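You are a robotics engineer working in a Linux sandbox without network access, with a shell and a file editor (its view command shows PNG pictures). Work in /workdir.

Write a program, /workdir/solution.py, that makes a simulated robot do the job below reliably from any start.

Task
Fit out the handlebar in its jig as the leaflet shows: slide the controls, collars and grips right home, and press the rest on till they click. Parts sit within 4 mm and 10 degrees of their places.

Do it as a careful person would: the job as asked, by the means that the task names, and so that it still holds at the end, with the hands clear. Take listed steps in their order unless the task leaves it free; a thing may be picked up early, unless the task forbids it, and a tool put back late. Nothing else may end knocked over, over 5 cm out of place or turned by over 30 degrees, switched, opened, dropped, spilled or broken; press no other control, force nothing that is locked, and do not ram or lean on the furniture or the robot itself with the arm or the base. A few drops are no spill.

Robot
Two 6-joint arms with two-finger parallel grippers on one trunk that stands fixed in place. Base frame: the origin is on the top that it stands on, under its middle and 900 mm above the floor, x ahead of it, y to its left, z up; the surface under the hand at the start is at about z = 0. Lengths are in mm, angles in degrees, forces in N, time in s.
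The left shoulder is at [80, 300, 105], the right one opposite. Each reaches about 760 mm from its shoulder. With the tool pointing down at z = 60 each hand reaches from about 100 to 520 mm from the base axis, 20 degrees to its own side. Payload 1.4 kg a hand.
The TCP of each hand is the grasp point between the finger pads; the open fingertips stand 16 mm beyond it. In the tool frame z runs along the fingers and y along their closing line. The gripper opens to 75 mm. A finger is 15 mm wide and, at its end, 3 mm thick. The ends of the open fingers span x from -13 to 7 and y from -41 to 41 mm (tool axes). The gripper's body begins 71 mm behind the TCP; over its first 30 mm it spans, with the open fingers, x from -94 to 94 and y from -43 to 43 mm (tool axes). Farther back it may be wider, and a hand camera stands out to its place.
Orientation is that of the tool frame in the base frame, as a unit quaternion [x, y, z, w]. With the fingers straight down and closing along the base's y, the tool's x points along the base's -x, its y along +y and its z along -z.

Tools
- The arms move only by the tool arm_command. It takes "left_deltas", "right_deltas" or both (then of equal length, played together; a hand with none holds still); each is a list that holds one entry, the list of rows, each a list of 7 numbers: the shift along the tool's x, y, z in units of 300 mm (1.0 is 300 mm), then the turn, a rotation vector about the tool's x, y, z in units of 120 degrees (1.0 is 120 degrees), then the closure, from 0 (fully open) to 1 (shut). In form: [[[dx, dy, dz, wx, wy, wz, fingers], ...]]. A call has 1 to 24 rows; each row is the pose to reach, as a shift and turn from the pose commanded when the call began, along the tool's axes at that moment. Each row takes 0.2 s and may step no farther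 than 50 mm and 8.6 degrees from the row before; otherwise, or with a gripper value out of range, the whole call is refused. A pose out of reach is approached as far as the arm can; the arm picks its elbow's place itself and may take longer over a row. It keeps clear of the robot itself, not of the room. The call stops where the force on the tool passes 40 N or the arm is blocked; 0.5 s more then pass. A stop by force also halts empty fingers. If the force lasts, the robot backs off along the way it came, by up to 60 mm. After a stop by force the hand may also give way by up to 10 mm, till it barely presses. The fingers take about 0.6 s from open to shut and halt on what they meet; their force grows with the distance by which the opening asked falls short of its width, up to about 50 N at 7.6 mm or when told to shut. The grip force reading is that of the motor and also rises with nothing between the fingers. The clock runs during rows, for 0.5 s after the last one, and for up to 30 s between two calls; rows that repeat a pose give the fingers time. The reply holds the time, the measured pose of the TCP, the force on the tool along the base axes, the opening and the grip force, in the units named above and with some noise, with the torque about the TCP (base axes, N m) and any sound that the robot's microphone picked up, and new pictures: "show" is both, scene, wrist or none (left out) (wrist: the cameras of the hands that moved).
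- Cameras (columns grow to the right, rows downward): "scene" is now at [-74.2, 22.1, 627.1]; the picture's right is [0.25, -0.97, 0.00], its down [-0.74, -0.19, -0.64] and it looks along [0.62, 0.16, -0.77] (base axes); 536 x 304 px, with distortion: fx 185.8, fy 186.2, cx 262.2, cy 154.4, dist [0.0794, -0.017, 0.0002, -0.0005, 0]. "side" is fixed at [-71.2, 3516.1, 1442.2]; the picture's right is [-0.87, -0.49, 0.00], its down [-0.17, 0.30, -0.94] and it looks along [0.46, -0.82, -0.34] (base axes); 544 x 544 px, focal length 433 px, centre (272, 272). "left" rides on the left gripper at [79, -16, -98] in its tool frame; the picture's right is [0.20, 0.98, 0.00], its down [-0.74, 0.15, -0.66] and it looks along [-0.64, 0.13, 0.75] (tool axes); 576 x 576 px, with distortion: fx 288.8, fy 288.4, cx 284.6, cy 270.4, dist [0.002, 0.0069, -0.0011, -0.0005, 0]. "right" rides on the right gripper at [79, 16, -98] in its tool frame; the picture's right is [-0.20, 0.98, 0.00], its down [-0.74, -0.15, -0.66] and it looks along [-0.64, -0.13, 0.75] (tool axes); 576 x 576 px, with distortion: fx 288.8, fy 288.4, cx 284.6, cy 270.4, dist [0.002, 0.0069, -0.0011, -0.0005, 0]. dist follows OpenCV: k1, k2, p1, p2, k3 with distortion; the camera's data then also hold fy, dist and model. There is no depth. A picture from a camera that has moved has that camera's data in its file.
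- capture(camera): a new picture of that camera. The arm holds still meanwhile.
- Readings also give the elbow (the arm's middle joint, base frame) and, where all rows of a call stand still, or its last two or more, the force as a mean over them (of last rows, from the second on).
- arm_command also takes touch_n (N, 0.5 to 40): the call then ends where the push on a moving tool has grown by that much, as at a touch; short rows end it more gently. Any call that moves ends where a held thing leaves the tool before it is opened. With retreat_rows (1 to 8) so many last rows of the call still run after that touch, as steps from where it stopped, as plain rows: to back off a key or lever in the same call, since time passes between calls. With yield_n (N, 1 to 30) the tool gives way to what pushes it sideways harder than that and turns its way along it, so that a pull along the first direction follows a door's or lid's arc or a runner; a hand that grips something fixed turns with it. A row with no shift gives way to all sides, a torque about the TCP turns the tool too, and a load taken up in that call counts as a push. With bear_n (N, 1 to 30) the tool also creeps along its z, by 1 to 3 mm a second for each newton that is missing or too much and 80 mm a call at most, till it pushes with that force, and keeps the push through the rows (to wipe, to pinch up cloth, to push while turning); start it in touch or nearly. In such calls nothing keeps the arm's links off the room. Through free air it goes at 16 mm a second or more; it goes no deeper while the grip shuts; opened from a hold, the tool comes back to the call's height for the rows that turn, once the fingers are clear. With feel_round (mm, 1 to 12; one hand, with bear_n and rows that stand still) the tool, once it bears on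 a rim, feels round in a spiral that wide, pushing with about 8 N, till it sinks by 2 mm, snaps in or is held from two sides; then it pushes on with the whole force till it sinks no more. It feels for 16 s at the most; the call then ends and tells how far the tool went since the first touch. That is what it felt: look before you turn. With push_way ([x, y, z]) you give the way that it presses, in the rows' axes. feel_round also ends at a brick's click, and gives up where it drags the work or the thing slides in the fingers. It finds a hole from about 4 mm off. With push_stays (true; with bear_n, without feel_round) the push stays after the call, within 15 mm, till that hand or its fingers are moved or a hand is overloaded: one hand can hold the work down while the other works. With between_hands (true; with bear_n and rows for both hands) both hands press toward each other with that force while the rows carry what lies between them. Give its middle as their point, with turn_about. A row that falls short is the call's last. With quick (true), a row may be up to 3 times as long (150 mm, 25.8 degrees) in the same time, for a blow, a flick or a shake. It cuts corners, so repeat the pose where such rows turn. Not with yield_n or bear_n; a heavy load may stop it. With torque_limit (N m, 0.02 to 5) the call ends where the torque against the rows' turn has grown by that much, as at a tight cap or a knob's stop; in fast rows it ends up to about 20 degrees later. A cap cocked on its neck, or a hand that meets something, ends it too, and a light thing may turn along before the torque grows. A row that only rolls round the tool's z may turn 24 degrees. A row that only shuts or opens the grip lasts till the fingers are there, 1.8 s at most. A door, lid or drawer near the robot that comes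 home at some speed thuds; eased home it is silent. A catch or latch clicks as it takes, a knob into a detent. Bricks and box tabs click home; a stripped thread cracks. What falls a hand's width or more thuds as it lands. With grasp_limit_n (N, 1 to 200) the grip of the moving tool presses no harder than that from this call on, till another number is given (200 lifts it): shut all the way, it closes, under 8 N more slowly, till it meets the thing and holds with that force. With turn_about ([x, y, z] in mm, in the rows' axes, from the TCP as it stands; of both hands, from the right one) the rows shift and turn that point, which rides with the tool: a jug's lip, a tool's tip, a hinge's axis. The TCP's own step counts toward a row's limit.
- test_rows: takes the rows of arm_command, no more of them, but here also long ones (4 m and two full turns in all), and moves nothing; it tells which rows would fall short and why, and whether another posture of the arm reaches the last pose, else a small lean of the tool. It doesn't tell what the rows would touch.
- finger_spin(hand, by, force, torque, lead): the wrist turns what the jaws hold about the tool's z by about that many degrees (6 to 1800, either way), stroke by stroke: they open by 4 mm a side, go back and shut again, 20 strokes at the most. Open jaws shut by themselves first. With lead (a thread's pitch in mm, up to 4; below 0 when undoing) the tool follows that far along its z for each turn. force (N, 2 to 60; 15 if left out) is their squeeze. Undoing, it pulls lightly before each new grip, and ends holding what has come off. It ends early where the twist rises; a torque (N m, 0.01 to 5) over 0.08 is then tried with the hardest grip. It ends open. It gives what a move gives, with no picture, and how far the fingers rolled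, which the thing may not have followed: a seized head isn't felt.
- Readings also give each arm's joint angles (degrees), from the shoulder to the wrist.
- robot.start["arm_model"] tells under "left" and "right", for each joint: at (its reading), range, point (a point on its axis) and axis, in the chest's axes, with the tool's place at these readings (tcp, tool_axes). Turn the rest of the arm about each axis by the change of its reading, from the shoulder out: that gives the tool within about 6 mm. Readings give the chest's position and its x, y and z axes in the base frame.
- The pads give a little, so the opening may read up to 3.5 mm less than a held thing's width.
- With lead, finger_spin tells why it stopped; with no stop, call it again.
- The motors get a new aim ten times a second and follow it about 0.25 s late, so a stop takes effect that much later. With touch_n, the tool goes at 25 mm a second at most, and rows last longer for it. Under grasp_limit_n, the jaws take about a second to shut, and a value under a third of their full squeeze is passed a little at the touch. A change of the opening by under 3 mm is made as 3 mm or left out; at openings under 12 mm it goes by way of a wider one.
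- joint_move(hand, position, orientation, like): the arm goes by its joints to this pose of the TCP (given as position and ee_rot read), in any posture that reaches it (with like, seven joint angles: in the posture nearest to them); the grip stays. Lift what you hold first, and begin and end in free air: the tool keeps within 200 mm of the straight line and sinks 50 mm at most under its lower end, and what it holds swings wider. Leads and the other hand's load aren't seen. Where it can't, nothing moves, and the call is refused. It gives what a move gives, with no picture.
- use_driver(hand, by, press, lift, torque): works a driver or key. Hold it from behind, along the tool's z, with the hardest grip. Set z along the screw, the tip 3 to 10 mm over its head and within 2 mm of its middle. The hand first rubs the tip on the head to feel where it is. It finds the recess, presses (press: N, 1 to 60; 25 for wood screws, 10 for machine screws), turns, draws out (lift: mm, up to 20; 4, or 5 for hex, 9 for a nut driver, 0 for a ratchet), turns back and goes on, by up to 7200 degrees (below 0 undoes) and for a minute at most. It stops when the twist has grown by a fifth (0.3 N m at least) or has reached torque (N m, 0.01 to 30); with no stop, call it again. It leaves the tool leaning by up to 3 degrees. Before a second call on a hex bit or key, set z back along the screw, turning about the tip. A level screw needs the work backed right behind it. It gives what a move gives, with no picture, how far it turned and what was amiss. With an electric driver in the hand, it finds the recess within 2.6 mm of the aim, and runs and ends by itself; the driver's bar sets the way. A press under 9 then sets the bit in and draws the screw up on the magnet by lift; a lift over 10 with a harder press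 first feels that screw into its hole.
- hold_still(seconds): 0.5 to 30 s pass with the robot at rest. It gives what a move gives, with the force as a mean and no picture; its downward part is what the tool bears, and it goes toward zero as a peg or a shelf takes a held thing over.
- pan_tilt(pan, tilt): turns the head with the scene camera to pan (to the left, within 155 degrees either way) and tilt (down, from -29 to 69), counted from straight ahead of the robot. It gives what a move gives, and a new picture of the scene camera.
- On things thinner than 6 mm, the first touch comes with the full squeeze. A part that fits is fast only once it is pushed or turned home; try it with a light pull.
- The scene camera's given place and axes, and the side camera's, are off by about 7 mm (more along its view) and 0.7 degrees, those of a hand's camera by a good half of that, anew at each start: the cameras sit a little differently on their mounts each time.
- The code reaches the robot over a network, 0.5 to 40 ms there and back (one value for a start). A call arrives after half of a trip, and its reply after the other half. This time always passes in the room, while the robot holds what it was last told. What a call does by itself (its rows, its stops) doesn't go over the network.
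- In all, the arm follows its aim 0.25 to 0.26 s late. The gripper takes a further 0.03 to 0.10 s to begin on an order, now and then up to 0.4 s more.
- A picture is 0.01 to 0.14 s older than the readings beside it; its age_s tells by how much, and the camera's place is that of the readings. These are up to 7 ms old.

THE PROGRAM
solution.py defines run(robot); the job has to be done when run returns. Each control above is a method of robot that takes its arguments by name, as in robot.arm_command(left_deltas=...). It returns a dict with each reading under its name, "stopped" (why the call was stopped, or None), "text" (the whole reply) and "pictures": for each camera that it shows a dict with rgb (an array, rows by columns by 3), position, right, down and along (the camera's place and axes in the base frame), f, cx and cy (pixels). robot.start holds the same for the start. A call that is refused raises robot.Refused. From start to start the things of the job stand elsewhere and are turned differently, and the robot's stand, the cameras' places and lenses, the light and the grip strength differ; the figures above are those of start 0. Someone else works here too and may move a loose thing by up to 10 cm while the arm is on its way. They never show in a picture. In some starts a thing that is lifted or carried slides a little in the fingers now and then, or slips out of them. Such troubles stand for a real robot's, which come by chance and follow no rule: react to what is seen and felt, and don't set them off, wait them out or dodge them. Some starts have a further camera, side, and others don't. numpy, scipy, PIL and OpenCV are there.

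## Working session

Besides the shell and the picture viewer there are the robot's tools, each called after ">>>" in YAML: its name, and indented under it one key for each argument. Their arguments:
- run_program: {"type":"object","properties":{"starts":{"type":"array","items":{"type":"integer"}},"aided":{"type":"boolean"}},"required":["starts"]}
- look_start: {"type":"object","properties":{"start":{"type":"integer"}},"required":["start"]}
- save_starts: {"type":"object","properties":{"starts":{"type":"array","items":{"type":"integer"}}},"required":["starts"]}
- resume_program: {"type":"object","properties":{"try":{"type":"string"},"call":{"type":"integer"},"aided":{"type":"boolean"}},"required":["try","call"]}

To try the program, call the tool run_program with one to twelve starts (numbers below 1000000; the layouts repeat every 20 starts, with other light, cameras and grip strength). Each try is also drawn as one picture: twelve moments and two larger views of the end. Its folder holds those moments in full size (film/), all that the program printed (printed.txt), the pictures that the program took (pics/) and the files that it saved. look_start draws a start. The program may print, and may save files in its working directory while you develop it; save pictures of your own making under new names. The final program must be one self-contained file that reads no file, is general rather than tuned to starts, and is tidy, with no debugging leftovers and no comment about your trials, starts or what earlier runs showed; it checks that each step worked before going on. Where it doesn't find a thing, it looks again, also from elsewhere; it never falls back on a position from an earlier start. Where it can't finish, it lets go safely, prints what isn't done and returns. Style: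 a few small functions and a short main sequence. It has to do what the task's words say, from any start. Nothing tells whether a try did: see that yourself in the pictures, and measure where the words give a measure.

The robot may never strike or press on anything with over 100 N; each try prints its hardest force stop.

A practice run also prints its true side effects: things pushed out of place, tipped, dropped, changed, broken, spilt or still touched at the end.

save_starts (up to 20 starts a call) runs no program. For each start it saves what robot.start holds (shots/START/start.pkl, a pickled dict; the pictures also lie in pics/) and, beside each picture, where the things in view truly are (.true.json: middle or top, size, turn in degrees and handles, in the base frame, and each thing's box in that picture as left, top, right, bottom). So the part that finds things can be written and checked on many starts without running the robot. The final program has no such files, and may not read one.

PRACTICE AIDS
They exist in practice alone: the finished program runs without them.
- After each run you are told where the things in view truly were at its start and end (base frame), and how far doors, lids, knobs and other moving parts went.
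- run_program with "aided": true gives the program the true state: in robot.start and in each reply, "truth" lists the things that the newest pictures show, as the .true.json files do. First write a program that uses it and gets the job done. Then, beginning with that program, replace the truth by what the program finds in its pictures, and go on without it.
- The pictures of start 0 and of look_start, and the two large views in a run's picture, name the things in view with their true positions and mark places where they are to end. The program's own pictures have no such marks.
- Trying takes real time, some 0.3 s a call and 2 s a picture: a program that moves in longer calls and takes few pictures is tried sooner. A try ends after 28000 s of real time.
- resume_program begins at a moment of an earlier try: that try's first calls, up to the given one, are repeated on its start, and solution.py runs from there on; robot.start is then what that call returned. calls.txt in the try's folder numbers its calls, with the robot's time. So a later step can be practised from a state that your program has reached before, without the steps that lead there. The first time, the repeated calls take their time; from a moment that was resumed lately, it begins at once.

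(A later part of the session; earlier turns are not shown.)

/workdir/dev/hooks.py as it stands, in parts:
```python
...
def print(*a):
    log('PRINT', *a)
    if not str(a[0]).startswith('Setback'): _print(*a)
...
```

```bash
cd /workdir && n=$(grep -n "PLAN right end cap" runs/022_start83/log.txt | head -1 | cut -d: -f1); tail -n +$n runs/022_start83/log.txt | grep -v "TEXT joint F" | cut -c1-200 | head -90
```

```text
[270] PLAN right end cap right t 557.4 lean 18 yaw [88, 90] 31.4 merit 1.50 
[272] seen right end cap q j76 74 rel [  -9.1 -110.8  -65.9    0.1    0.     0.7] tcp [ 3.1 10.7 44.4] f [ 0.3 -0.9  1.7] op 47.4 true-est [-0.9 -1.2 -0.1] yaw 7.0 tilt 90
[275] seen right end cap q 70 rel [ -10.2 -111.9  -66.     0.1   -0.    -0.2] tcp [-2.6  6.6 11.8] f [ 0.7 -1.5  1.1] op 47.4 true-est [ 0.2 -0.1  0. ] yaw 7.0 tilt 90
[277] seen right end cap q 73 rel [ -10.1 -113.   -65.7    0.1   -0.    -0.2] tcp [-0.6  7.1 11.1] f [2.2 0.7 1.1] op 47.4 true-est [ 0.1  1.  -0.3] yaw 7.0 tilt 90
[280] held right end cap q j69 83 84 rel [  -9.1 -112.5  -35.1    0.    -0.3    0.1] tcp [ 0.2  7.2 11.4] f [-0.3  0.7 -2.2] op 30.7 true-est [-0.9  0.5 -0.9] yaw 59.0 tilt 90
[282] held right end cap q j65 84 83 rel [  2.9 -28.2  -1.1  -0.3  -0.3  -0.7] tcp [ 0.1  7.1 11.2] f [-1.2 -2.1 -1.9] op 30.7 true-est [-0.9 -0.8  1.1] yaw -62.0 tilt 89
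[282] >> thread
[284] held right end cap q j67 82 77 rel [ -0.7 -14.9  -1.1  -0.5   0.2  -0.5] tcp [ 0.2  6.9 11.1] f [-1.1 -2.3 -2.6] op 30.7 true-est [-0.3 -0.1  1.1] yaw -90.0 tilt 89
[288] held right end cap q j64 j71 84 85 rel [ 0.7 -0.9 -2.  -0.6 -0.1  0.3] tcp [ 0.2  6.8 11.1] f [ 0.9 -1.9  1.5] op 30.7 true-est [ 0.3 -0.1  0. ] yaw -65.0 tilt 89
[288] >> pick
[288] PLAN left end cap left t 591.4 lean 18 yaw [-91, -90] 31.4 merit 0.02 
[290] seen left end cap q j75 75 rel [-10.7  78.  -66.2   0.1   0.   -0.6] tcp [-3.3  6.5 45. ] f [ 1.1 -0.2  1.1] op 47.4 true-est [ 0.7 -2.   0.2] yaw 179.0 tilt 90
[293] seen left end cap q 70 rel [ -9.1  76.7 -66.5  -0.3  -0.   -0.6] tcp [-0.5  9.8 14. ] f [-0.2  0.1  1.9] op 47.4 true-est [-0.9 -0.7  0.5] yaw 179.0 tilt 90
[295] seen left end cap q 73 rel [ -9.3  75.8 -66.4  -0.3  -0.   -0.6] tcp [-1.1  9.  12. ] f [-1.3  1.1  1.2] op 47.4 true-est [-0.7  0.2  0.4] yaw 179.0 tilt 90
[298] held left end cap q j81 84 88 rel [-10.7  76.9 -34.3  -0.7   0.2  -0.4] tcp [ 0.1  9.1 12.2] f [ 0.8 -0.5 -1.6] op 30.7 true-est [-0.3 -0.9  1.3] yaw -175.0 tilt 90
[300] held left end cap q j59 j59 81 81 rel [-0.3 24.1  0.2 -0.4  0.1  0.2] tcp [ 0.2  9.1 12.2] f [-0.4  0.7 -1.6] op 30.7 true-est [-0.7  1.   1.8] yaw -139.0 tilt 89
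[300] >> thread
[302] held left end cap q j60 j57 79 80 rel [-0.7 11.8 -0.1 -0.1  0.5  0.5] tcp [ 0.2  9.1 12.2] f [2.  1.5 0.8] op 30.7 true-est [-1.3  1.2  2.1] yaw -116.0 tilt 89
[306] held left end cap q j56 j59 83 80 rel [ 0.6 -0.4 -0.9  0.2 -0.1 -0.1] tcp [ 0.1  9.1 12.2] f [-0.5  2.   1.2] op 30.7 true-est [-0.6  1.4  1.9] yaw -129.0 tilt 89
[306] >> press
[310] TEXT arm_c heard: snap | stopped in row 7 (right hand): the arm was blocked (hand on something outside); the commanded pose is now the measur F [0.5, 2.5, 0.9] [-0.7, -0.6, 0.7]
[311] TEXT joint  F [-0.4, 1.2, 0.6] [0.2, -0.8, 0.5]
[312] TEXT joint  F [-0.1, 1.0, 0.3] [-0.5, -1.4, 0.1]
[313] TEXT arm_c stopped in row 21 (left hand): the arm was blocked; the commanded pose is now the measured one F [-0.6, 3.3, -1.0] [0.6, -2.0, -0.1]
[314] TEXT joint  F [-0.1, 1.6, -0.4] [0.5, -1.3, 0.4]
[315] TEXT joint  F [-0.1, 1.5, 0.1] [-0.2, -0.3, 0.0]
[316] TEXT arm_c stopped in row 21 (left hand): the arm was blocked; the commanded pose is now the measured one F [-0.8, 2.6, -0.6] [0.4, -0.2, 0.0]
[317] TEXT joint  F [-0.1, 1.7, 0.0] [-0.5, -1.5, 0.3]
[318] TEXT joint  F [0.7, 0.9, -0.6] [-0.1, -0.8, 1.6]
[319] TEXT arm_c stopped in row 20 (left hand): the arm was blocked; the commanded pose is now the measured one F [0.7, 1.9, -1.0] [0.5, -1.6, 0.4]
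[320] TEXT joint  F [-0.4, 1.8, -0.4] [0.6, -1.6, -0.3]
[321] TEXT joint  F [-0.8, 0.7, -1.9] [0.7, -0.7, -0.4]
[323] >> let_go
[324] TEXT joint  F [-0.5, -0.4, -2.1] [0.1, 0.1, 0.0]
[326] TEXT joint  F [-1.2, -0.2, -1.4] [1.0, 0.0, -0.2]
[328] seen right end cap q j66 84 rel [-0.  -2.  -0.4  1.6  0.   0.1] tcp [ 2.5  7.3 51.2] f [-0.5  1.4 -1.8] op 41.9 true-est [ 0.   1.  -1.6] yaw 34.0 tilt 90
[328] >> let_go
[329] TEXT joint  F [-0.5, 0.1, 0.1] [0.4, 0.7, -2.9]
[331] TEXT joint  F [-1.1, -0.8, -0.7] [-0.7, 0.2, -2.4]
[333] seen left end cap q j65 87 rel [-0.  -0.4 -0.1 -1.9  0.2 -0.2] tcp [ 0.3 10.8 53.4] f [-1.8 -1.  -1.9] op 41.6 true-est [ 0.  -0.6  0.1] yaw 179.0 tilt 90
[333] PRINT Setback: the right end cap is not home.
[333] >> recover
[334] TEXT joint  F [-0.9, -1.1, -2.5] [0.4, 0.5, 0.6]
[336] >> recover
[337] TEXT joint  F [0.4, 0.0, 0.4] [-1.9, -0.5, -2.9]
[339] >> back_up
[339] PLAN right end cap right t 677.2 lean 33 yaw [0, 0] 0 merit 0.84 
[341] seen right end cap q j62 j64 82 rel [ 0.1 -0.3 -0.2  0.3 -0.5  0.4] tcp [ 6.6 22.1 47.3] f [1.1 0.  1.6] op 0.0 true-est [-0.1 -0.7  0.2] yaw -1.0 tilt 90
[344] seen right end cap q j69 85 rel [-0.2  0.7 -0.3  0.2  0.4  0.3] tcp [ 2.4 21.3 16.4] f [ 0.  -1.4  0.9] op 0.0 true-est [ 0.2 -1.7  0.3] yaw -1.0 tilt 90
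[346] seen right end cap q j69 91 rel [ 0.   0.6 -0.2  0.2 -0.2  0.1] tcp [ 2.8 21.4 14.2] f [-2.9 -1.2 -1.7] op 0.0 true-est [-0.  -1.6  0.2] yaw -1.0 tilt 90
[347] >> back_up
[347] PLAN left end cap left t 692.2 lean 33 yaw [0, 0] 0 merit 1.00 
[349] seen left end cap q j68 84 rel [ 0.4 -0.2 -0.1 -0.7 -0.3 -0.4] tcp [-6.6 24.2 46.3] f [ 0.4 -0.1  1.7] op 0.0 true-est [0.6 0.2 0.1] yaw 179.0 tilt 90
[352] seen left end cap q j70 81 rel [ 0.3 -0.2 -0.1 -0.9  0.3 -0.6] tcp [-4.2 22.  13.9] f [0.1 0.5 0.6] op 0.0 true-est [0.7 0.2 0.1] yaw 179.0 tilt 90
[353] >> press
[357] TEXT arm_c heard: snap F [1.4, 26.1, 1.0] [-0.8, -25.8, 2.2]
[359] >> let_go
[360] TEXT joint  F [-0.3, 3.3, 1.8] [-0.3, -1.2, 1.8]
[362] TEXT joint  F [0.2, 1.7, 0.3] [-0.3, -0.5, 0.3]
[364] TEXT joint  F [0.2, -2.3, 0.2] [0.1, 3.2, -4.6]
[364] SETBACK in let_go the hand met something on its way
[364] PRINT Setback: the hand met something on its way.
[364] >> recover
[365] TEXT joint  F [0.9, -2.7, 0.2] [0.1, 2.2, -4.1]
[368] TEXT joint  F [0.0, -5.2, -0.5] [1.5, 6.5, -14.1]
[368] SETBACK in recover the hand met something on its way
[368] PRINT Setback: the hand met something on its way.
[368] >> recover
[369] TEXT joint heard: pop F [1.1, -1.6, -0.1] [0.3, 1.8, -5.1]
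[372] TEXT joint  F [0.8, -0.7, 0.4] [1.1, 2.9, -10.0]
[372] SETBACK in recover the hand met something on its way
[372] PRINT Setback: the hand met something on its way.
[372] >> recover
[373] TEXT joint  F [-0.4, -1.1, -0.1] [0.4, 1.9, -3.9]
[376] TEXT joint  F [0.7, 0.5, -0.8] [1.7, 1.6, -11.4]
[376] SETBACK in recover the hand met something on its way
[376] PRINT Setback: the hand met something on its way.
[376] >> recover
[377] TEXT joint  F [0.6, -1.1, -0.4] [-0.1, 2.3, -5.1]
[380] TEXT joint  F [1.1, -0.8, 1.0] [1.4, 3.0, -12.1]
[380] SETBACK in recover the hand met something on its way
[380] PRINT Setback: the hand met something on its way.
[380] >> recover
[381] TEXT joint  F [1.1, -0.8, -0.1] [0.7, 0.9, -5.2]
[384] TEXT joint  F [0.8, -1.0, 0.7] [0.5, 2.1, -11.5]
[384] SETBACK in recover the hand met something on its way
[384] PRINT Setback: the hand met something on its way.
[384] >> recover
[385] TEXT joint  F [0.4, 0.9, -0.5] [-0.5, 1.1, -4.2]
[388] TEXT joint  F [-0.2, -1.1, -0.2] [-0.8, 2.2, -11.0]
```

```bash
cd /workdir && cat dev/lg.sh; W=190 dev/lg.sh 022_start77 270 450 | grep -v "TEXT joint F" | head -90
```

```text
#!/bin/bash
# lg.sh run lo hi [step]
awk -v lo=$2 -v hi=$3 '{n=$1; gsub(/[][]/,"",n); if (n+0>=lo && n+0<=hi) print}' /workdir/runs/$1/log.txt | grep -v -E "survey|TEXT stops so far: [0-9]+$" | sed 's/light switch/switch/; s/brake lever/brake/; s/right /R/; s/left /L/; s/  */ /g; s/\[ /[/g; s/true-est/d/; s/\.0 tilt/ t/; s/yaw //' | cut -c1-${W:-190}
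[271] held Lgrip q j53 j50 78 84 rel [-4.9 124.5 0.6 -0.4 1. 0.3] tcp [-0. 1.5 8.1] f [2.5 -0.8 0.1] op 29.8 d [-1.1 -1.5 1.4] 66 t 90
[271] >> thread
[273] held Lgrip q j58 j59 87 87 rel [-1.9 113.7 1.2 -0.1 0.6 1. ] tcp [-0. 1.5 8.2] f [1.7 1.8 1.3] op 29.8 d [-1.1 1.3 1.8] -154 t 90
[275] held Lgrip q j55 j56 86 86 rel [-0.9 113.1 -0.3 -0.1 0.1 0.6] tcp [-0. 1.5 8.2] f [-0.1 -0.6 -0.4] op 29.8 d [-1.1 -0.1 1.3] -169 t 90
[278] held Lgrip q j48 j47 88 89 rel [-0. 94.7 -1.7 -1.6 -0.1 -0.2] tcp [0. 1.4 8.1] f [0.4 -0.2 -1.8] op 32.2 d [-3. 0.3 1.7] 121 t 91
[278] >> slide
[280] held Lgrip q j50 j53 79 81 rel [-0.4 42.8 -1.2 -1. 0.4 0. ] tcp [0. 1.3 8. ] f [2.3 0.9 0.8] op 32.2 d [-1.6 0.2 1.2] 118 t 91
[283] held Lgrip q j58 j58 89 90 rel [-0.4 -0.3 0.3 0.4 0.2 0. ] tcp [0. 1.2 7.9] f [-0.3 4.1 0.3] op 32.2 d [0.4 -0.7 2.7] -149 t 89
[283] >> let_go
[288] seen Lgrip q j52 j53 91 rel [0.1 -1. -1.8 -0.9 -1.4 -0.1] tcp [-0.7 6.6 48. ] f [-0.2 -0.4 -2.7] op 42.1 d [-0.1 1. 0.8] 179 t 90
[288] >> pick
[288] PLAN Rend cap right t 607.2 lean 18 [94, 90] 31.4 merit 1.50 
[290] seen Rend cap q 60 rel [-9.7 -114.2 -65.4 -0. -0. 4.7] tcp [1.1 7.7 40.6] f [0.5 -0.4 2.2] op 47.2 d [-0.3 2.1 -0.6] 1 t 90
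[293] seen Rend cap q 65 rel [-9.2 -113.4 -66.7 0.3 -0. 3.1] tcp [-0.5 9.2 12.7] f [1.5 -0.9 1.4] op 47.2 d [-0.8 1.3 0.7] 1 t 90
[296] held Rend cap q 62 76 rel [-9.3 -113.7 -38.7 1.2 -0.2 2.6] tcp [-0.7 9.2 12.8] f [-0.7 -0.4 -3.2] op 30.8 d [-0.7 1.7 0.7] 5 t 90
[298] held Rend cap q j62 j60 71 69 rel [0.3 -27.3 -0.5 0.1 -0.1 -1. ] tcp [-0.7 9.1 12.9] f [-2.4 -1.3 -2.1] op 30.8 d [0.7 1.3 -0.5] -80 t 88
[298] >> thread
[300] held Rend cap q j58 j64 72 73 rel [1. -13.4 -3.2 -0.8 -0.2 -0.6] tcp [-0.8 9.2 12.9] f [-2.1 -2.2 -2.1] op 30.8 d [0. 1.4 -0.8] -85 t 88
[302] held Rend cap q j62 j69 72 70 rel [0.9 -10.8 -2. -0.3 -0.1 -0.5] tcp [-0.6 9.2 13. ] f [-0.3 0.4 -0.8] op 30.8 d [0.1 -0.2 -1. ] -87 t 88
[304] held Rend cap q j63 j65 69 69 rel [-0.6 -12.3 -1.3 -0.2 0.3 -0.3] tcp [-0.7 9.2 13.1] f [0.1 0. 0.2] op 30.8 d [0.6 1.3 -1.7] -95 t 88
[308] held Rend cap q j67 68 74 rel [0.4 -7.9 -3.9 -2.1 0.2 -0.4] tcp [-0.6 9.4 13.1] f [1. -3.4 0.7] op 30.8 d [-0.4 -0.1 -1.1] -94 t 86
[308] >> thread
[310] held Rend cap q j68 69 71 rel [0.8 -10. -1.4 0.4 -0.2 0.1] tcp [-0.7 9.4 13.2] f [1.3 1.5 0.1] op 30.8 d [-0.8 1. -0.6] -81 t 89
[314] held Rend cap q j64 j63 70 73 rel [1. -7.9 -4.7 -1.9 0.1 -0.1] tcp [-0.6 9.4 13.2] f [1. -3.2 0.6] op 30.8 d [-2. -0.1 -0.3] -95 t 86
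[314] >> thread
[316] held Rend cap q j67 71 72 rel [-2.3 -9.4 -0.9 0.1 0.2 0.3] tcp [-0.6 9.5 13.2] f [1.8 0.6 0.9] op 30.8 d [-1.7 0.4 -1. ] -99 t 88
[320] held Rend cap q j65 65 69 rel [-2.8 -7.3 -4.2 -1.8 0.6 -0.5] tcp [-0.6 9.5 13.2] f [-0.9 -3.4 0.2] op 30.8 d [-0.2 0.3 -0.8] -97 t 87
[320] >> thread
[322] held Rend cap q j62 j63 74 73 rel [1.3 -10.1 1.3 0.3 -0.1 0.1] tcp [-0.7 9.5 13.3] f [0.4 2. -1.4] op 30.8 d [-0.3 1.1 -0.3] -72 t 89
[326] held Rend cap q j62 j66 75 72 rel [0.6 0.2 -0.7 0.2 -0.1 -0.4] tcp [-0.6 9.6 13.4] f [-0.5 -1.8 2.7] op 30.8 d [0.4 -1.2 -0.3] -71 t 88
[326] >> pick
[326] SETBACK in reach_for there is no room to take the Lend cap
[326] SETBACK in pick there is no room to take the Lend cap
[326] PRINT Setback: there is no room to take the Lend cap.
[326] >> recover
[328] held Rend cap q j64 j67 75 77 rel [0.5 -0.3 -0.5 0.2 -0.1 -0.5] tcp [-0.5 9.6 13.5] f [0.2 -0.8 0.8] op 30.8 d [0.5 -0.7 -0.5] -71 t 88
[328] >> recover
[341] found Lend cap [-0.2 -0.6] 0
[341] >> pick
[341] SETBACK in reach_for there is no room to take the Lend cap
[341] SETBACK in pick there is no room to take the Lend cap
[341] PRINT Setback: there is no room to take the Lend cap.
[341] >> recover
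[343] held Rend cap q j65 79 73 rel [0.6 0. -0.2 0.2 -0.1 -0.6] tcp [-0.5 9.7 13.5] f [-0.6 -0.1 0.3] op 30.8 d [1.4 -1. 0.2] -69 t 88
[343] >> recover
[356] found Lend cap [0. -0.4] 0
[356] >> pick
[356] SETBACK in reach_for there is no room to take the Lend cap
[356] SETBACK in pick there is no room to take the Lend cap
[356] PRINT Setback: there is no room to take the Lend cap.
[356] >> recover
[358] held Rend cap q j67 79 77 rel [0.6 0.2 -0.3 0.2 0. -0.7] tcp [-0.5 9.7 13.5] f [0.7 -1.1 0.1] op 30.8 d [1.4 -1.2 0.3] -68 t 88
[358] >> recover
[371] found Lend cap [0. -0.5] -1
[371] >> pick
[371] SETBACK in reach_for there is no room to take the Lend cap
[371] SETBACK in pick there is no room to take the Lend cap
[371] PRINT Setback: there is no room to take the Lend cap.
[371] >> recover
[373] held Rend cap q j64 j66 77 75 rel [0.6 0.4 -0.3 0.1 0.1 -0.7] tcp [-0.4 9.8 13.6] f [1. -0.6 0.8] op 30.8 d [0.4 -1.4 0.3] -68 t 88
[373] >> recover
[386] found Lend cap [0.1 -0.3] -1
[386] >> pick
[386] SETBACK in reach_for there is no room to take the Lend cap
[386] SETBACK in pick there is no room to take the Lend cap
[386] PRINT Setback: there is no room to take the Lend cap.
[386] >> recover
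[388] held Rend cap q j64 j65 80 75 rel [0.5 0.5 -0.4 -0. 0.1 -0.6] tcp [-0.5 9.9 13.6] f [-0.6 0.1 -0.4] op 30.8 d [0.5 -1.5 0.4] -69 t 88
[388] >> recover
[401] found Lend cap [-0. -0.2] -1
[401] >> pick
[401] SETBACK in reach_for there is no room to take the Lend cap
[401] SETBACK in pick there is no room to take the Lend cap
[401] PRINT Setback: there is no room to take the Lend cap.
[401] >> recover
[403] held Rend cap q j65 76 78 rel [0.5 0.6 -0.5 -0.2 0.2 -0.5] tcp [-0.5 10. 13.7] f [-0.3 0.5 1.4] op 30.8 d [0.5 -1.6 0.5] -69 t 88
[403] >> recover
[416] found Lend cap [-0.4 -0.2] -1
[416] >> pick
[416] SETBACK in reach_for there is no room to take the Lend cap
[416] SETBACK in pick there is no room to take the Lend cap
[416] PRINT Setback: there is no room to take the Lend cap.
[416] >> recover
[418] held Rend cap q j64 j66 71 76 rel [0.6 0.7 -0.6 -0.2 0.2 -0.5] tcp [-0.5 10. 13.7] f [-0.2 0.3 0.1] op 30.8 d [0.4 -1.7 0.6] -69 t 88
[418] >> recover
[431] found Lend cap [-0.7 -0.4] 1
[431] >> pick
[431] PLAN Lend cap left t 875.3 lean 18 [-89, -90] 31.4 merit 0.01 
[433] seen Lend cap q j72 84 rel [-9. 76.7 -66.1 -0.2 0. -0.6] tcp [-1. 7.4 43.6] f [1.8 0.2 1.5] op 47.2 d [-1. -0.7 0.1] 180 t 90
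[435] seen Lend cap q 66 rel [-9.9 77. -65.5 -0.1 -0. -1.3] tcp [0.2 7. 11.2] f [-0.3 0.4 0.6] op 47.2 d [-0.2 -0.9 -0.5] 180 t 90
```

```bash
cd /workdir && W=190 dev/lg.sh 022_start77 545 660 | grep -v "TEXT joint F" | head -70
```

```text
[546] held key q 74 76 rel [151.5 -244.3 -62.7 -0. 0. 0. ] tcp [-5.5 -1.3 25.7] f [0. 1.2 -2.7] op 12.4 d [-1.5 0.3 -1.3] -90 t 0
[548] held key q j66 76 79 rel [-0.9 0.1 39.2 2. -0.3 0.1] tcp [-5.5 -1.4 25.7] f [-0.3 1.9 0.9] op 12.4 d [0.9 0.1 -1.2] -90 t 2
[548] >> insert
[550] held key q j59 j59 51 70 rel [5.2 0.6 12.2 1.5 -8.8 -0.1] tcp [-6.2 -1.7 24.6] f [1.4 3.3 1.3] op 12.4 d [-0.2 0.6 -1.9] -90 t 9
[555] held key q j61 j62 67 0 rel [0. 1. 4.1 -0.3 -0.4 0.5] tcp [-6.4 -1.7 24.3] f [0.6 -0.2 3.9] op 12.4 d [0. -0.1 -2.1] -90 t 1
[555] TRY key | 0 0 1 0.0 -1.5 -1.0 2.4 | [0. 0.] d [0. -0.1 -2.1] -90 t 1 z 16.1
[555] >> insert
[557] held key q j58 j59 66 61 rel [1.8 2.1 13.8 2.8 -8.7 0.4] tcp [-6.1 -1.8 24.6] f [0.4 4. 2.1] op 12.4 d [0.2 0.2 -1.6] -90 t 10
[559] held key q j60 j59 60 60 rel [4. 1.6 14.3 2.8 -9.3 0. ] tcp [-6. -1.6 24.7] f [-0.3 0.2 -1. ] op 12.4 d [0.1 0.7 -2.1] -91 t 10
[564] held key q j60 j61 72 0 rel [0.2 -1. 4.1 0.5 -0.5 -0.3] tcp [-6.3 -1.5 24.3] f [-0.2 3.7 2.8] op 12.4 d [-0.2 1.1 -2. ] -91 t 1
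[564] TRY key | 0 0 2 0.0 -1.4 1.1 2.4 | [0. 0.] d [-0.2 1.1 -2. ] -91 t 1 z 16.1
[564] >> insert
[566] held key q j65 58 61 rel [-4.5 -2. 14.3 -2.3 9. -0.5] tcp [-5.3 -1.3 25.9] f [-1.5 -4.4 -2.7] op 12.4 d [0.4 0.7 -1.1] -90 t 9
[569] TEXT arm_c heard: snap F [0.2, -0.3, -0.6] [-0.1, 0.5, 3.3]
[571] held key q j61 j61 0 66 rel [0.9 -0. 13.3 0.2 0.5 0.1] tcp [-7.2 -1.7 13.8] f [-0.9 0.9 0.3] op 12.4 d [-1. 0. -12.3] -90 t 0
[571] TRY key | 0 0 3 1.0 -5.5 0.1 10.8 | [0. 0.] d [-1. 0. -12.3] -90 t 0 z 25.3
[571] >> insert
[574] held key q j54 j55 0 0 rel [0.5 -0.2 12.9 2.1 -6.9 0.5] tcp [-7.2 -1.7 13.8] f [1.3 1.1 -1.1] op 12.4 d [-0.7 0.5 -12.7] -90 t 2
[576] held key q j56 j56 0 0 rel [0.3 -0.2 12.8 2.4 -7.8 0.3] tcp [-7.2 -1.7 13.8] f [1. 1. -1.7] op 12.4 d [-0.4 0.5 -12.6] -90 t 2
[578] held key q j56 j56 0 0 rel [0.5 -0.3 12.8 2.3 -8. 0.4] tcp [-7.2 -1.7 13.8] f [0.5 0.7 -0.6] op 12.4 d [-0.6 0.5 -12.6] -90 t 2
[580] held key q j55 j55 0 0 rel [0.5 -0.2 12.9 2.3 -8. 0.4] tcp [-7.2 -1.7 13.8] f [-0.7 0.6 0.9] op 12.4 d [-0.5 0.5 -12.7] -90 t 2
[586] held key q j57 j58 0 0 rel [1.3 0.9 13. 0.8 -2.5 -0.2] tcp [-7.2 -1.7 13.8] f [-1.1 -2.7 5. ] op 12.4 d [-1. 0.2 -12. ] -90 t 2
[586] TRY key | 0 0 4 1.0 -4.3 -0.8 11.0 | [0. 0.] d [-1. 0.2 -12. ] -90 t 2 z 25.0
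[587] >> lay_down
[588] TEXT arm_c heard: pop F [0.4, -0.1, -0.5] [0.3, -0.2, 1.1]
[590] held key q 20 24 rel [155.3 -243.6 -73.2 -0. -1.3 -0.1] tcp [-7.2 -1.7 13.8] f [-0.1 0.8 1.8] op 12.6 d [-5.2 -0.4 -12.8] -90 t 25
[592] held key q 21 31 rel [155.3 -244.1 -75.7 -0.3 -0.9 -0.1] tcp [-7.2 -1.7 13.8] f [0.4 0. 0.6] op 12.6 d [-5.2 -0.9 -13.3] -90 t 25
[594] held key q 21 19 rel [152.6 -244.5 -77.5 -0.2 -0.5 -0.2] tcp [-7.2 -1.7 13.8] f [0.9 0.5 -0.1] op 12.6 d [-4.5 -1.5 -13.5] -90 t 26
[596] held key q 17 16 rel [152.6 -244.2 -77.2 -0.1 -0.3 -0. ] tcp [-7.2 -1.7 13.8] f [1.1 0.7 0.8] op 12.6 d [-4.6 -0.8 -12.8] -90 t 26
[601] PRINT Setback: the key does not go on.
[601] >> recover
[604] >> pick
[604] PLAN key Rt 1280.0 lean 25 [15, 15] 13.6 merit 0.57 
[606] UNSEEN key q 31 rel [151.1 -244.3 -92.3 0. 0. 0. ] tcp [-7.1 -1.5 59.3] f [-0.2 0.8 1.5] op 26.6 d [-8.1 -1.7 -0.7] -91 t 0
[606] SETBACK in reach_for the key is not where it was
[606] SETBACK in pick the key is not where it was
[606] PRINT Setback: the key is not where it was.
[606] >> recover
[628] MISSING key
[646] found key [-6.9 0.2] 15
[646] >> pick
[646] PLAN key Rt 1360.9 lean 25 [30, 15] 13.6 merit 0.57 
[648] UNSEEN key q 23 rel [143.1 -243.8 -92.3 0. 0. 0. ] tcp [-9.5 -1.7 54.1] f [-1.8 -2.1 -1.1] op 26.6 
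[648] SETBACK in reach_for the key is not where it was
[648] SETBACK in pick the key is not where it was
[648] PRINT Setback: the key is not where it was.
[648] >> recover
```

```bash
cd /workdir && cat dev/t73.py; sed -i 's/Arm(\(start_of([a-z]*)\), *side)/Arm(\1, side, [])/' dev/t7*.py; python dev/t73.py 022_start83 right 343 372; ls runs/022_start83/film; ls runs/022_start83/pics | tail -8
```

```text
import sys,pickle,numpy as np
np.set_printoptions(precision=1,suppress=True,linewidth=200)
run,side,lo,hi=sys.argv[1],sys.argv[2],int(sys.argv[3]),int(sys.argv[4])
rec=pickle.load(open(f'/workdir/runs/{run}/rec.pkl','rb'))['rec']
for i in range(lo,hi+1):
    n,k,r=rec[i-1]
    aim=np.degrees(rec[i][2]['aims'][side][0]) if i<len(rec) else 0
    print(i,n[:5],len(k.get(side+'_deltas',[[]])[0]),'q',np.array(r[side+'_joint angles']),'aim',aim,'p',np.array(r[side+'_position']),'F',r[side+'_force'],r['stopped'] or '')
343 arm_c 9 q [ 16.2 -27.5   0.  134.4  44.5  65.5  26.6] aim [ 16.7 -27.  135.2  43.6  66.2  27.4] p [ 246.4 -155.3  116.3] F [-0.2, -1.2, 2.0] 
344 arm_c 2 q [ 16.2 -27.5   0.  134.4  44.5  65.5  26.6] aim [ 16.7 -27.  135.2  43.6  66.2  27.4] p [ 246.3 -155.3  116.2] F [0.0, -1.4, 0.9] 
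345 arm_c 5 q [ 16.  -26.6   0.  134.2  44.8  65.3  26.4] aim [ 16.  -25.9 132.8  45.9  64.2  25.5] p [ 246.7 -155.9  113.5] F [-2.0, 0.3, -1.8] 
346 arm_c 2 q [ 16.  -26.6   0.  134.2  44.8  65.3  26.4] aim [ 16.  -25.9 132.8  45.9  64.2  25.5] p [ 246.7 -155.9  113.6] F [-2.9, -1.2, -1.7] 
347 arm_c 9 q [ 18.1 -26.4   0.  134.2  44.4  66.7  28.2] aim [ 18.8 -26.1 134.9  43.   66.9  29.1] p [ 244.3 -150.6  112.4] F [0.1, -2.3, 1.4] 
348 arm_c 0 q [ 18.1 -26.4   0.  134.3  44.4  66.7  28.2] aim [ 18.8 -26.1 134.9  43.   66.9  29.1] p [ 244.1 -150.6  112.1] F [-0.8, -2.6, 0.7] 
349 arm_c 0 q [ 18.1 -26.4   0.  134.3  44.4  66.8  28.2] aim [ 18.8 -26.1 134.9  43.   66.9  29.1] p [ 244.  -150.5  112.1] F [0.6, -2.4, 2.4] 
350 arm_c 0 q [ 18.2 -26.4   0.  134.3  44.4  66.8  28.2] aim [ 18.8 -26.1 134.9  43.   66.9  29.1] p [ 244.  -150.5  111.9] F [-0.1, -1.8, 1.0] 
351 arm_c 0 q [ 18.2 -26.4   0.  134.3  44.4  66.8  28.2] aim [ 18.8 -26.1 134.9  43.   66.9  29.1] p [ 243.9 -150.3  111.6] F [-0.6, -2.2, 1.1] 
352 arm_c 0 q [ 18.2 -26.4   0.  134.3  44.4  66.8  28.2] aim [ 18.8 -26.1 134.9  43.   66.9  29.1] p [ 243.8 -150.3  111.5] F [-0.7, -1.7, 2.2] 
353 arm_c 0 q [ 18.2 -26.4   0.  134.4  44.4  66.8  28.2] aim [ 18.8 -26.1 134.9  43.   66.9  29.1] p [ 243.8 -150.3  111.4] F [-0.2, -2.1, 0.9] 
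354 arm_c 9 q [ 18.4 -26.3   0.  134.4  43.9  66.5  28.5] aim [ 20.1 -26.  134.1  39.   58.3  31.3] p [ 244.2 -148.3  112. ] F [-1.1, -9.8, 1.6] 
355 arm_c 6 q [ 18.7 -26.3   0.  134.4  43.6  66.3  28.7] aim [ 21.1 -25.9 133.9  36.3  54.1  32.7] p [ 244.2 -146.8  112.3] F [-1.8, -15.7, 0.6] 
356 arm_c 6 q [ 18.9 -26.3   0.  134.4  43.3  66.2  28.8] aim [ 22.  -26.  133.6  33.7  50.1  34. ] p [ 244.6 -145.4  112.8] F [-0.3, -21.1, 0.6] 
357 arm_c 6 q [ 19.1 -26.3   0.  134.5  42.9  66.1  29. ] aim [ 22.9 -26.  133.3  31.1  46.1  35.2] p [ 244.7 -144.   113.5] F [-0.8, -25.8, 2.2] 
358 arm_c 9 q [ 18.8 -26.3   0.  134.4  44.   66.9  28.7] aim [ 19.6 -25.8 135.1  42.2  66.5  29.7] p [ 243.6 -148.1  111.4] F [0.2, -3.4, 4.2] 
359 arm_c 3 q [ 18.7 -26.3   0.  134.4  44.1  66.9  28.7] aim [ 18.7 -26.3 134.4  44.1  66.9  28.7] p [ 243.6 -148.4  111.2] F [-1.0, -3.0, 3.0] 
360 joint 0 q [ 18.7 -26.3   0.  134.4  44.1  66.9  28.6] aim [ 18.7 -26.3 134.4  44.1  66.9  28.7] p [ 243.9 -148.8  111.5] F [-0.3, -1.2, 1.8] 
361 arm_c 3 q [ 18.7 -26.3   0.  134.3  44.1  66.9  28.6] aim [ 18.7 -26.3 134.3  44.1  66.9  28.6] p [ 243.9 -148.8  111.5] F [1.0, -0.4, 0.6] 
362 joint 0 q [ 18.6 -26.3   0.  134.3  44.1  66.9  28.6] aim [ 18.7 -26.3 134.3  44.1  66.9  28.6] p [ 244.1 -149.   111.5] F [-0.3, -0.5, 0.3] 
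363 arm_c 9 q [ 17.4 -26.2   0.  130.4  52.5  66.6  26.2] aim [ 17.4 -26.2 130.4  52.5  66.6  26.2] p [ 231.5 -158.4  123.3] F [-0.5, 9.3, -24.4] 
364 joint 0 q [ 17.7 -25.1   0.  131.1  52.4  66.7  26.3] aim [ 17.7 -25.1 131.1  52.4  66.7  26.3] p [ 229.  -158.2  116.6] F [0.1, 3.2, -4.6] 
365 joint 0 q [ 17.8 -25.1   0.  131.1  52.4  66.7  26.3] aim [ 17.7 -25.1 131.1  52.4  66.7  26.3] p [ 228.7 -157.9  116.2] F [0.1, 2.2, -4.1] 
366 arm_c 3 q [ 17.8 -25.1   0.  131.2  52.4  66.7  26.3] aim [ 17.7 -25.1 131.1  52.4  66.7  26.3] p [ 228.6 -157.9  116.1] F [0.1, 1.3, -3.3] 
367 arm_c 9 q [ 17.  -24.4   0.  126.5  58.3  66.6  24.4] aim [ 17.  -24.4 126.5  58.3  66.6  24.4] p [ 226.4 -162.8  132.8] F [-1.7, 11.2, -24.2] 
368 joint 0 q [ 17.3 -23.    0.  127.9  57.1  67.2  24.6] aim [ 17.3 -23.  127.9  57.1  67.2  24.6] p [ 225.7 -163.2  121. ] F [1.5, 6.5, -14.1] 
369 joint 0 q [ 17.4 -22.5   0.  128.5  56.8  67.4  24.6] aim [ 17.3 -23.  127.9  57.1  67.2  24.6] p [ 224.8 -163.7  116.7] F [0.3, 1.8, -5.1] 
370 arm_c 3 q [ 17.4 -22.5   0.  128.5  56.8  67.4  24.6] aim [ 17.3 -23.  127.9  57.1  67.2  24.6] p [ 224.8 -163.7  116.7] F [0.4, 1.5, -5.0] 
371 arm_c 9 q [ 15.9 -21.1   0.  123.9  62.4  69.1  22.2] aim [ 15.9 -21.1 123.9  62.4  69.1  22.2] p [ 226.9 -174.3  129.1] F [-1.2, 6.6, -24.1] 
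372 joint 0 q [ 16.2 -19.7   0.  124.9  60.5  70.8  22.2] aim [ 16.2 -19.7 124.9  60.5  70.8  22.2] p [ 232.3 -176.9  118.5] F [1.1, 2.9, -10.0] 
00_0s.png
01_24s.png
02_90s.png
03_118s.png
04_151s.png
05_188s.png
06_265s.png
07_332s.png
08_413s.png
09_510s.png
10_701s.png
11_795s.png
447_right.json
447_right.png
451_right.json
451_right.png
453_right.json
453_right.png
456_right.json
456_right.png
```

```bash
cd /workdir && export OMP_NUM_THREADS=1 OPENBLAS_NUM_THREADS=1; ls runs/022_start83/pics | tr '\n' ' ' | tail -c 900; echo; W=170 dev/lg.sh 022_start83 386 420 | grep -v "TEXT joint F"; python dev/rp.py /tmp/a.png 1 2 022_start83:341 :344 :346 :352 2>&1 | tail -3
```

```text
t.png 294_left.json 294_left.png 296_left.json 296_left.png 298_left.json 298_left.png 302_left.json 302_left.png 304_left.json 304_left.png 306_left.json 306_left.png 311_left.json 311_left.png 313_right.json 313_right.png 316_right.json 316_right.png 319_right.json 319_right.png 322_right.json 322_right.png 324_right.json 324_right.png 326_right.json 326_right.png 330_right.json 330_right.png 332_left.json 332_left.png 336_left.json 336_left.png 338_left.json 338_left.png 341_left.json 341_left.png 343_left.json 343_left.png 345_left.json 345_left.png 349_left.json 349_left.png 372_right.json 372_right.png 378_left.json 378_left.png 386_right.json 386_right.png 389_right.json 389_right.png 391_right.json 391_right.png 394_left.json 394_left.png 398_left.json 398_left.png 447_right.json 447_right.png 451_right.json 451_right.png 453_right.json 453_right.png 456_right.json 456_right.png 
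[388] SETBACK in recover the hand met something on its way
[388] PRINT Setback: the hand met something on its way.
[388] >> recover
[392] SETBACK in recover the hand met something on its way
[392] PRINT Setback: the hand met something on its way.
[392] >> recover
[395] >> recover
[398] >> back_up
[398] PLAN Rend cap right t 763.7 lean 33 [0, 0] 0 merit 0.11 
[400] UNSEEN Rend cap q j25 j37 21 rel [0. -1. 0. 0. 0. 0.] tcp [4.9 20.7 47.8] f [1.5 -0.4 1.3] op 0.0 d [16. -44. 0.] -177 t 90
[404] UNSEEN Rend cap q j25 j38 21 rel [0. -1. 0. 0. 0. 0.] tcp [7. 21.3 23.5] f [-1. -0.3 1. ] op 0.0 d [16. -44. -2.] -178 t 91
[406] UNSEEN Rend cap q j20 j28 25 rel [0. -1. 0. 0. 0. 0.] tcp [10.2 21.6 14.3] f [-1. -1.3 3.6] op 0.0 d [19. -44. 0.] -177 t 90
[408] UNSEEN Rend cap q j24 j33 18 rel [0. -1. 0. 0. 0. 0.] tcp [9.9 21.3 14.9] f [-1.4 -1.8 1.7] op 0.0 d [19. -44. 0.] -176 t 90
[408] SETBACK in reach_for the hand does not get to the Rend cap
[408] SETBACK in back_up the hand does not get to the Rend cap
[408] PRINT Setback: the hand does not get to the Rend cap.
[408] PRINT Giving up: the Rend cap could not be fitted.
[408] >> put_away
[408] >> recover
[411] >> put_away
[411] >> recover
[416] PRINT Not fitted: Rend cap, Lend cap, display, cover, key, lamp, right signal, left signal
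[416] END cpu 78.60505012600001 time 794.8
```

View /tmp/a.png

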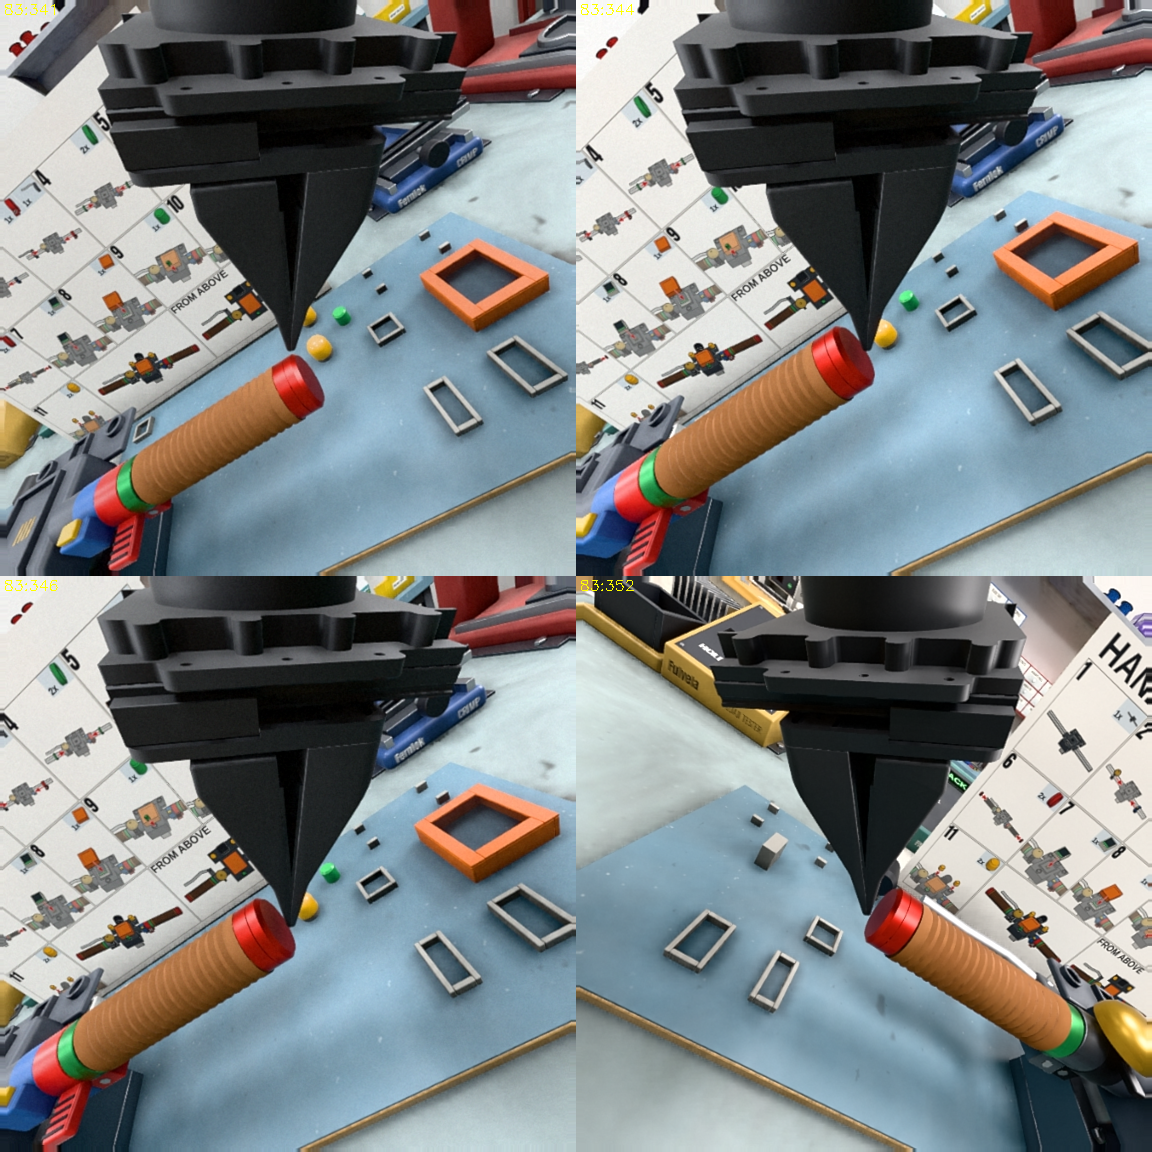

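View /workdir/runs/022_start83/film/10_701s.png

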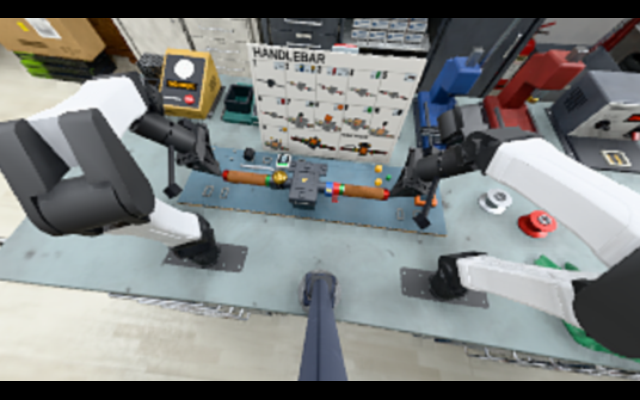

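```bash
cd /workdir && python - <<'EOF'
import cv2,numpy as np
d='runs/022_start83/pics/'
ims=[cv2.imread(d+f) for f in ('447_right.png','456_right.png')]
f=cv2.imread('runs/022_start83/film/11_795s.png'); print(f.shape)
f=cv2.resize(f,(1152,int(f.shape[0]*1152/f.shape[1])))
cv2.imwrite('/tmp/a.png',np.vstack([np.hstack(ims),f]))
EOF
grep -c "back_up" runs/02*/log.txt runs/017*/log.txt | grep -v ":0"; grep -h -A0 "PLAN.*end cap.*\] 0 merit" runs/0[12]*/log.txt | wc -l;  grep -l "PLAN.*end cap.*\] 0 merit" runs/0[012]*/log.txt
```

```text
(400, 640, 3)
runs/020_start50/log.txt:1
runs/020_start67/log.txt:1
runs/022_start82/log.txt:1
runs/022_start83/log.txt:4
5
runs/022_start83/log.txt
```

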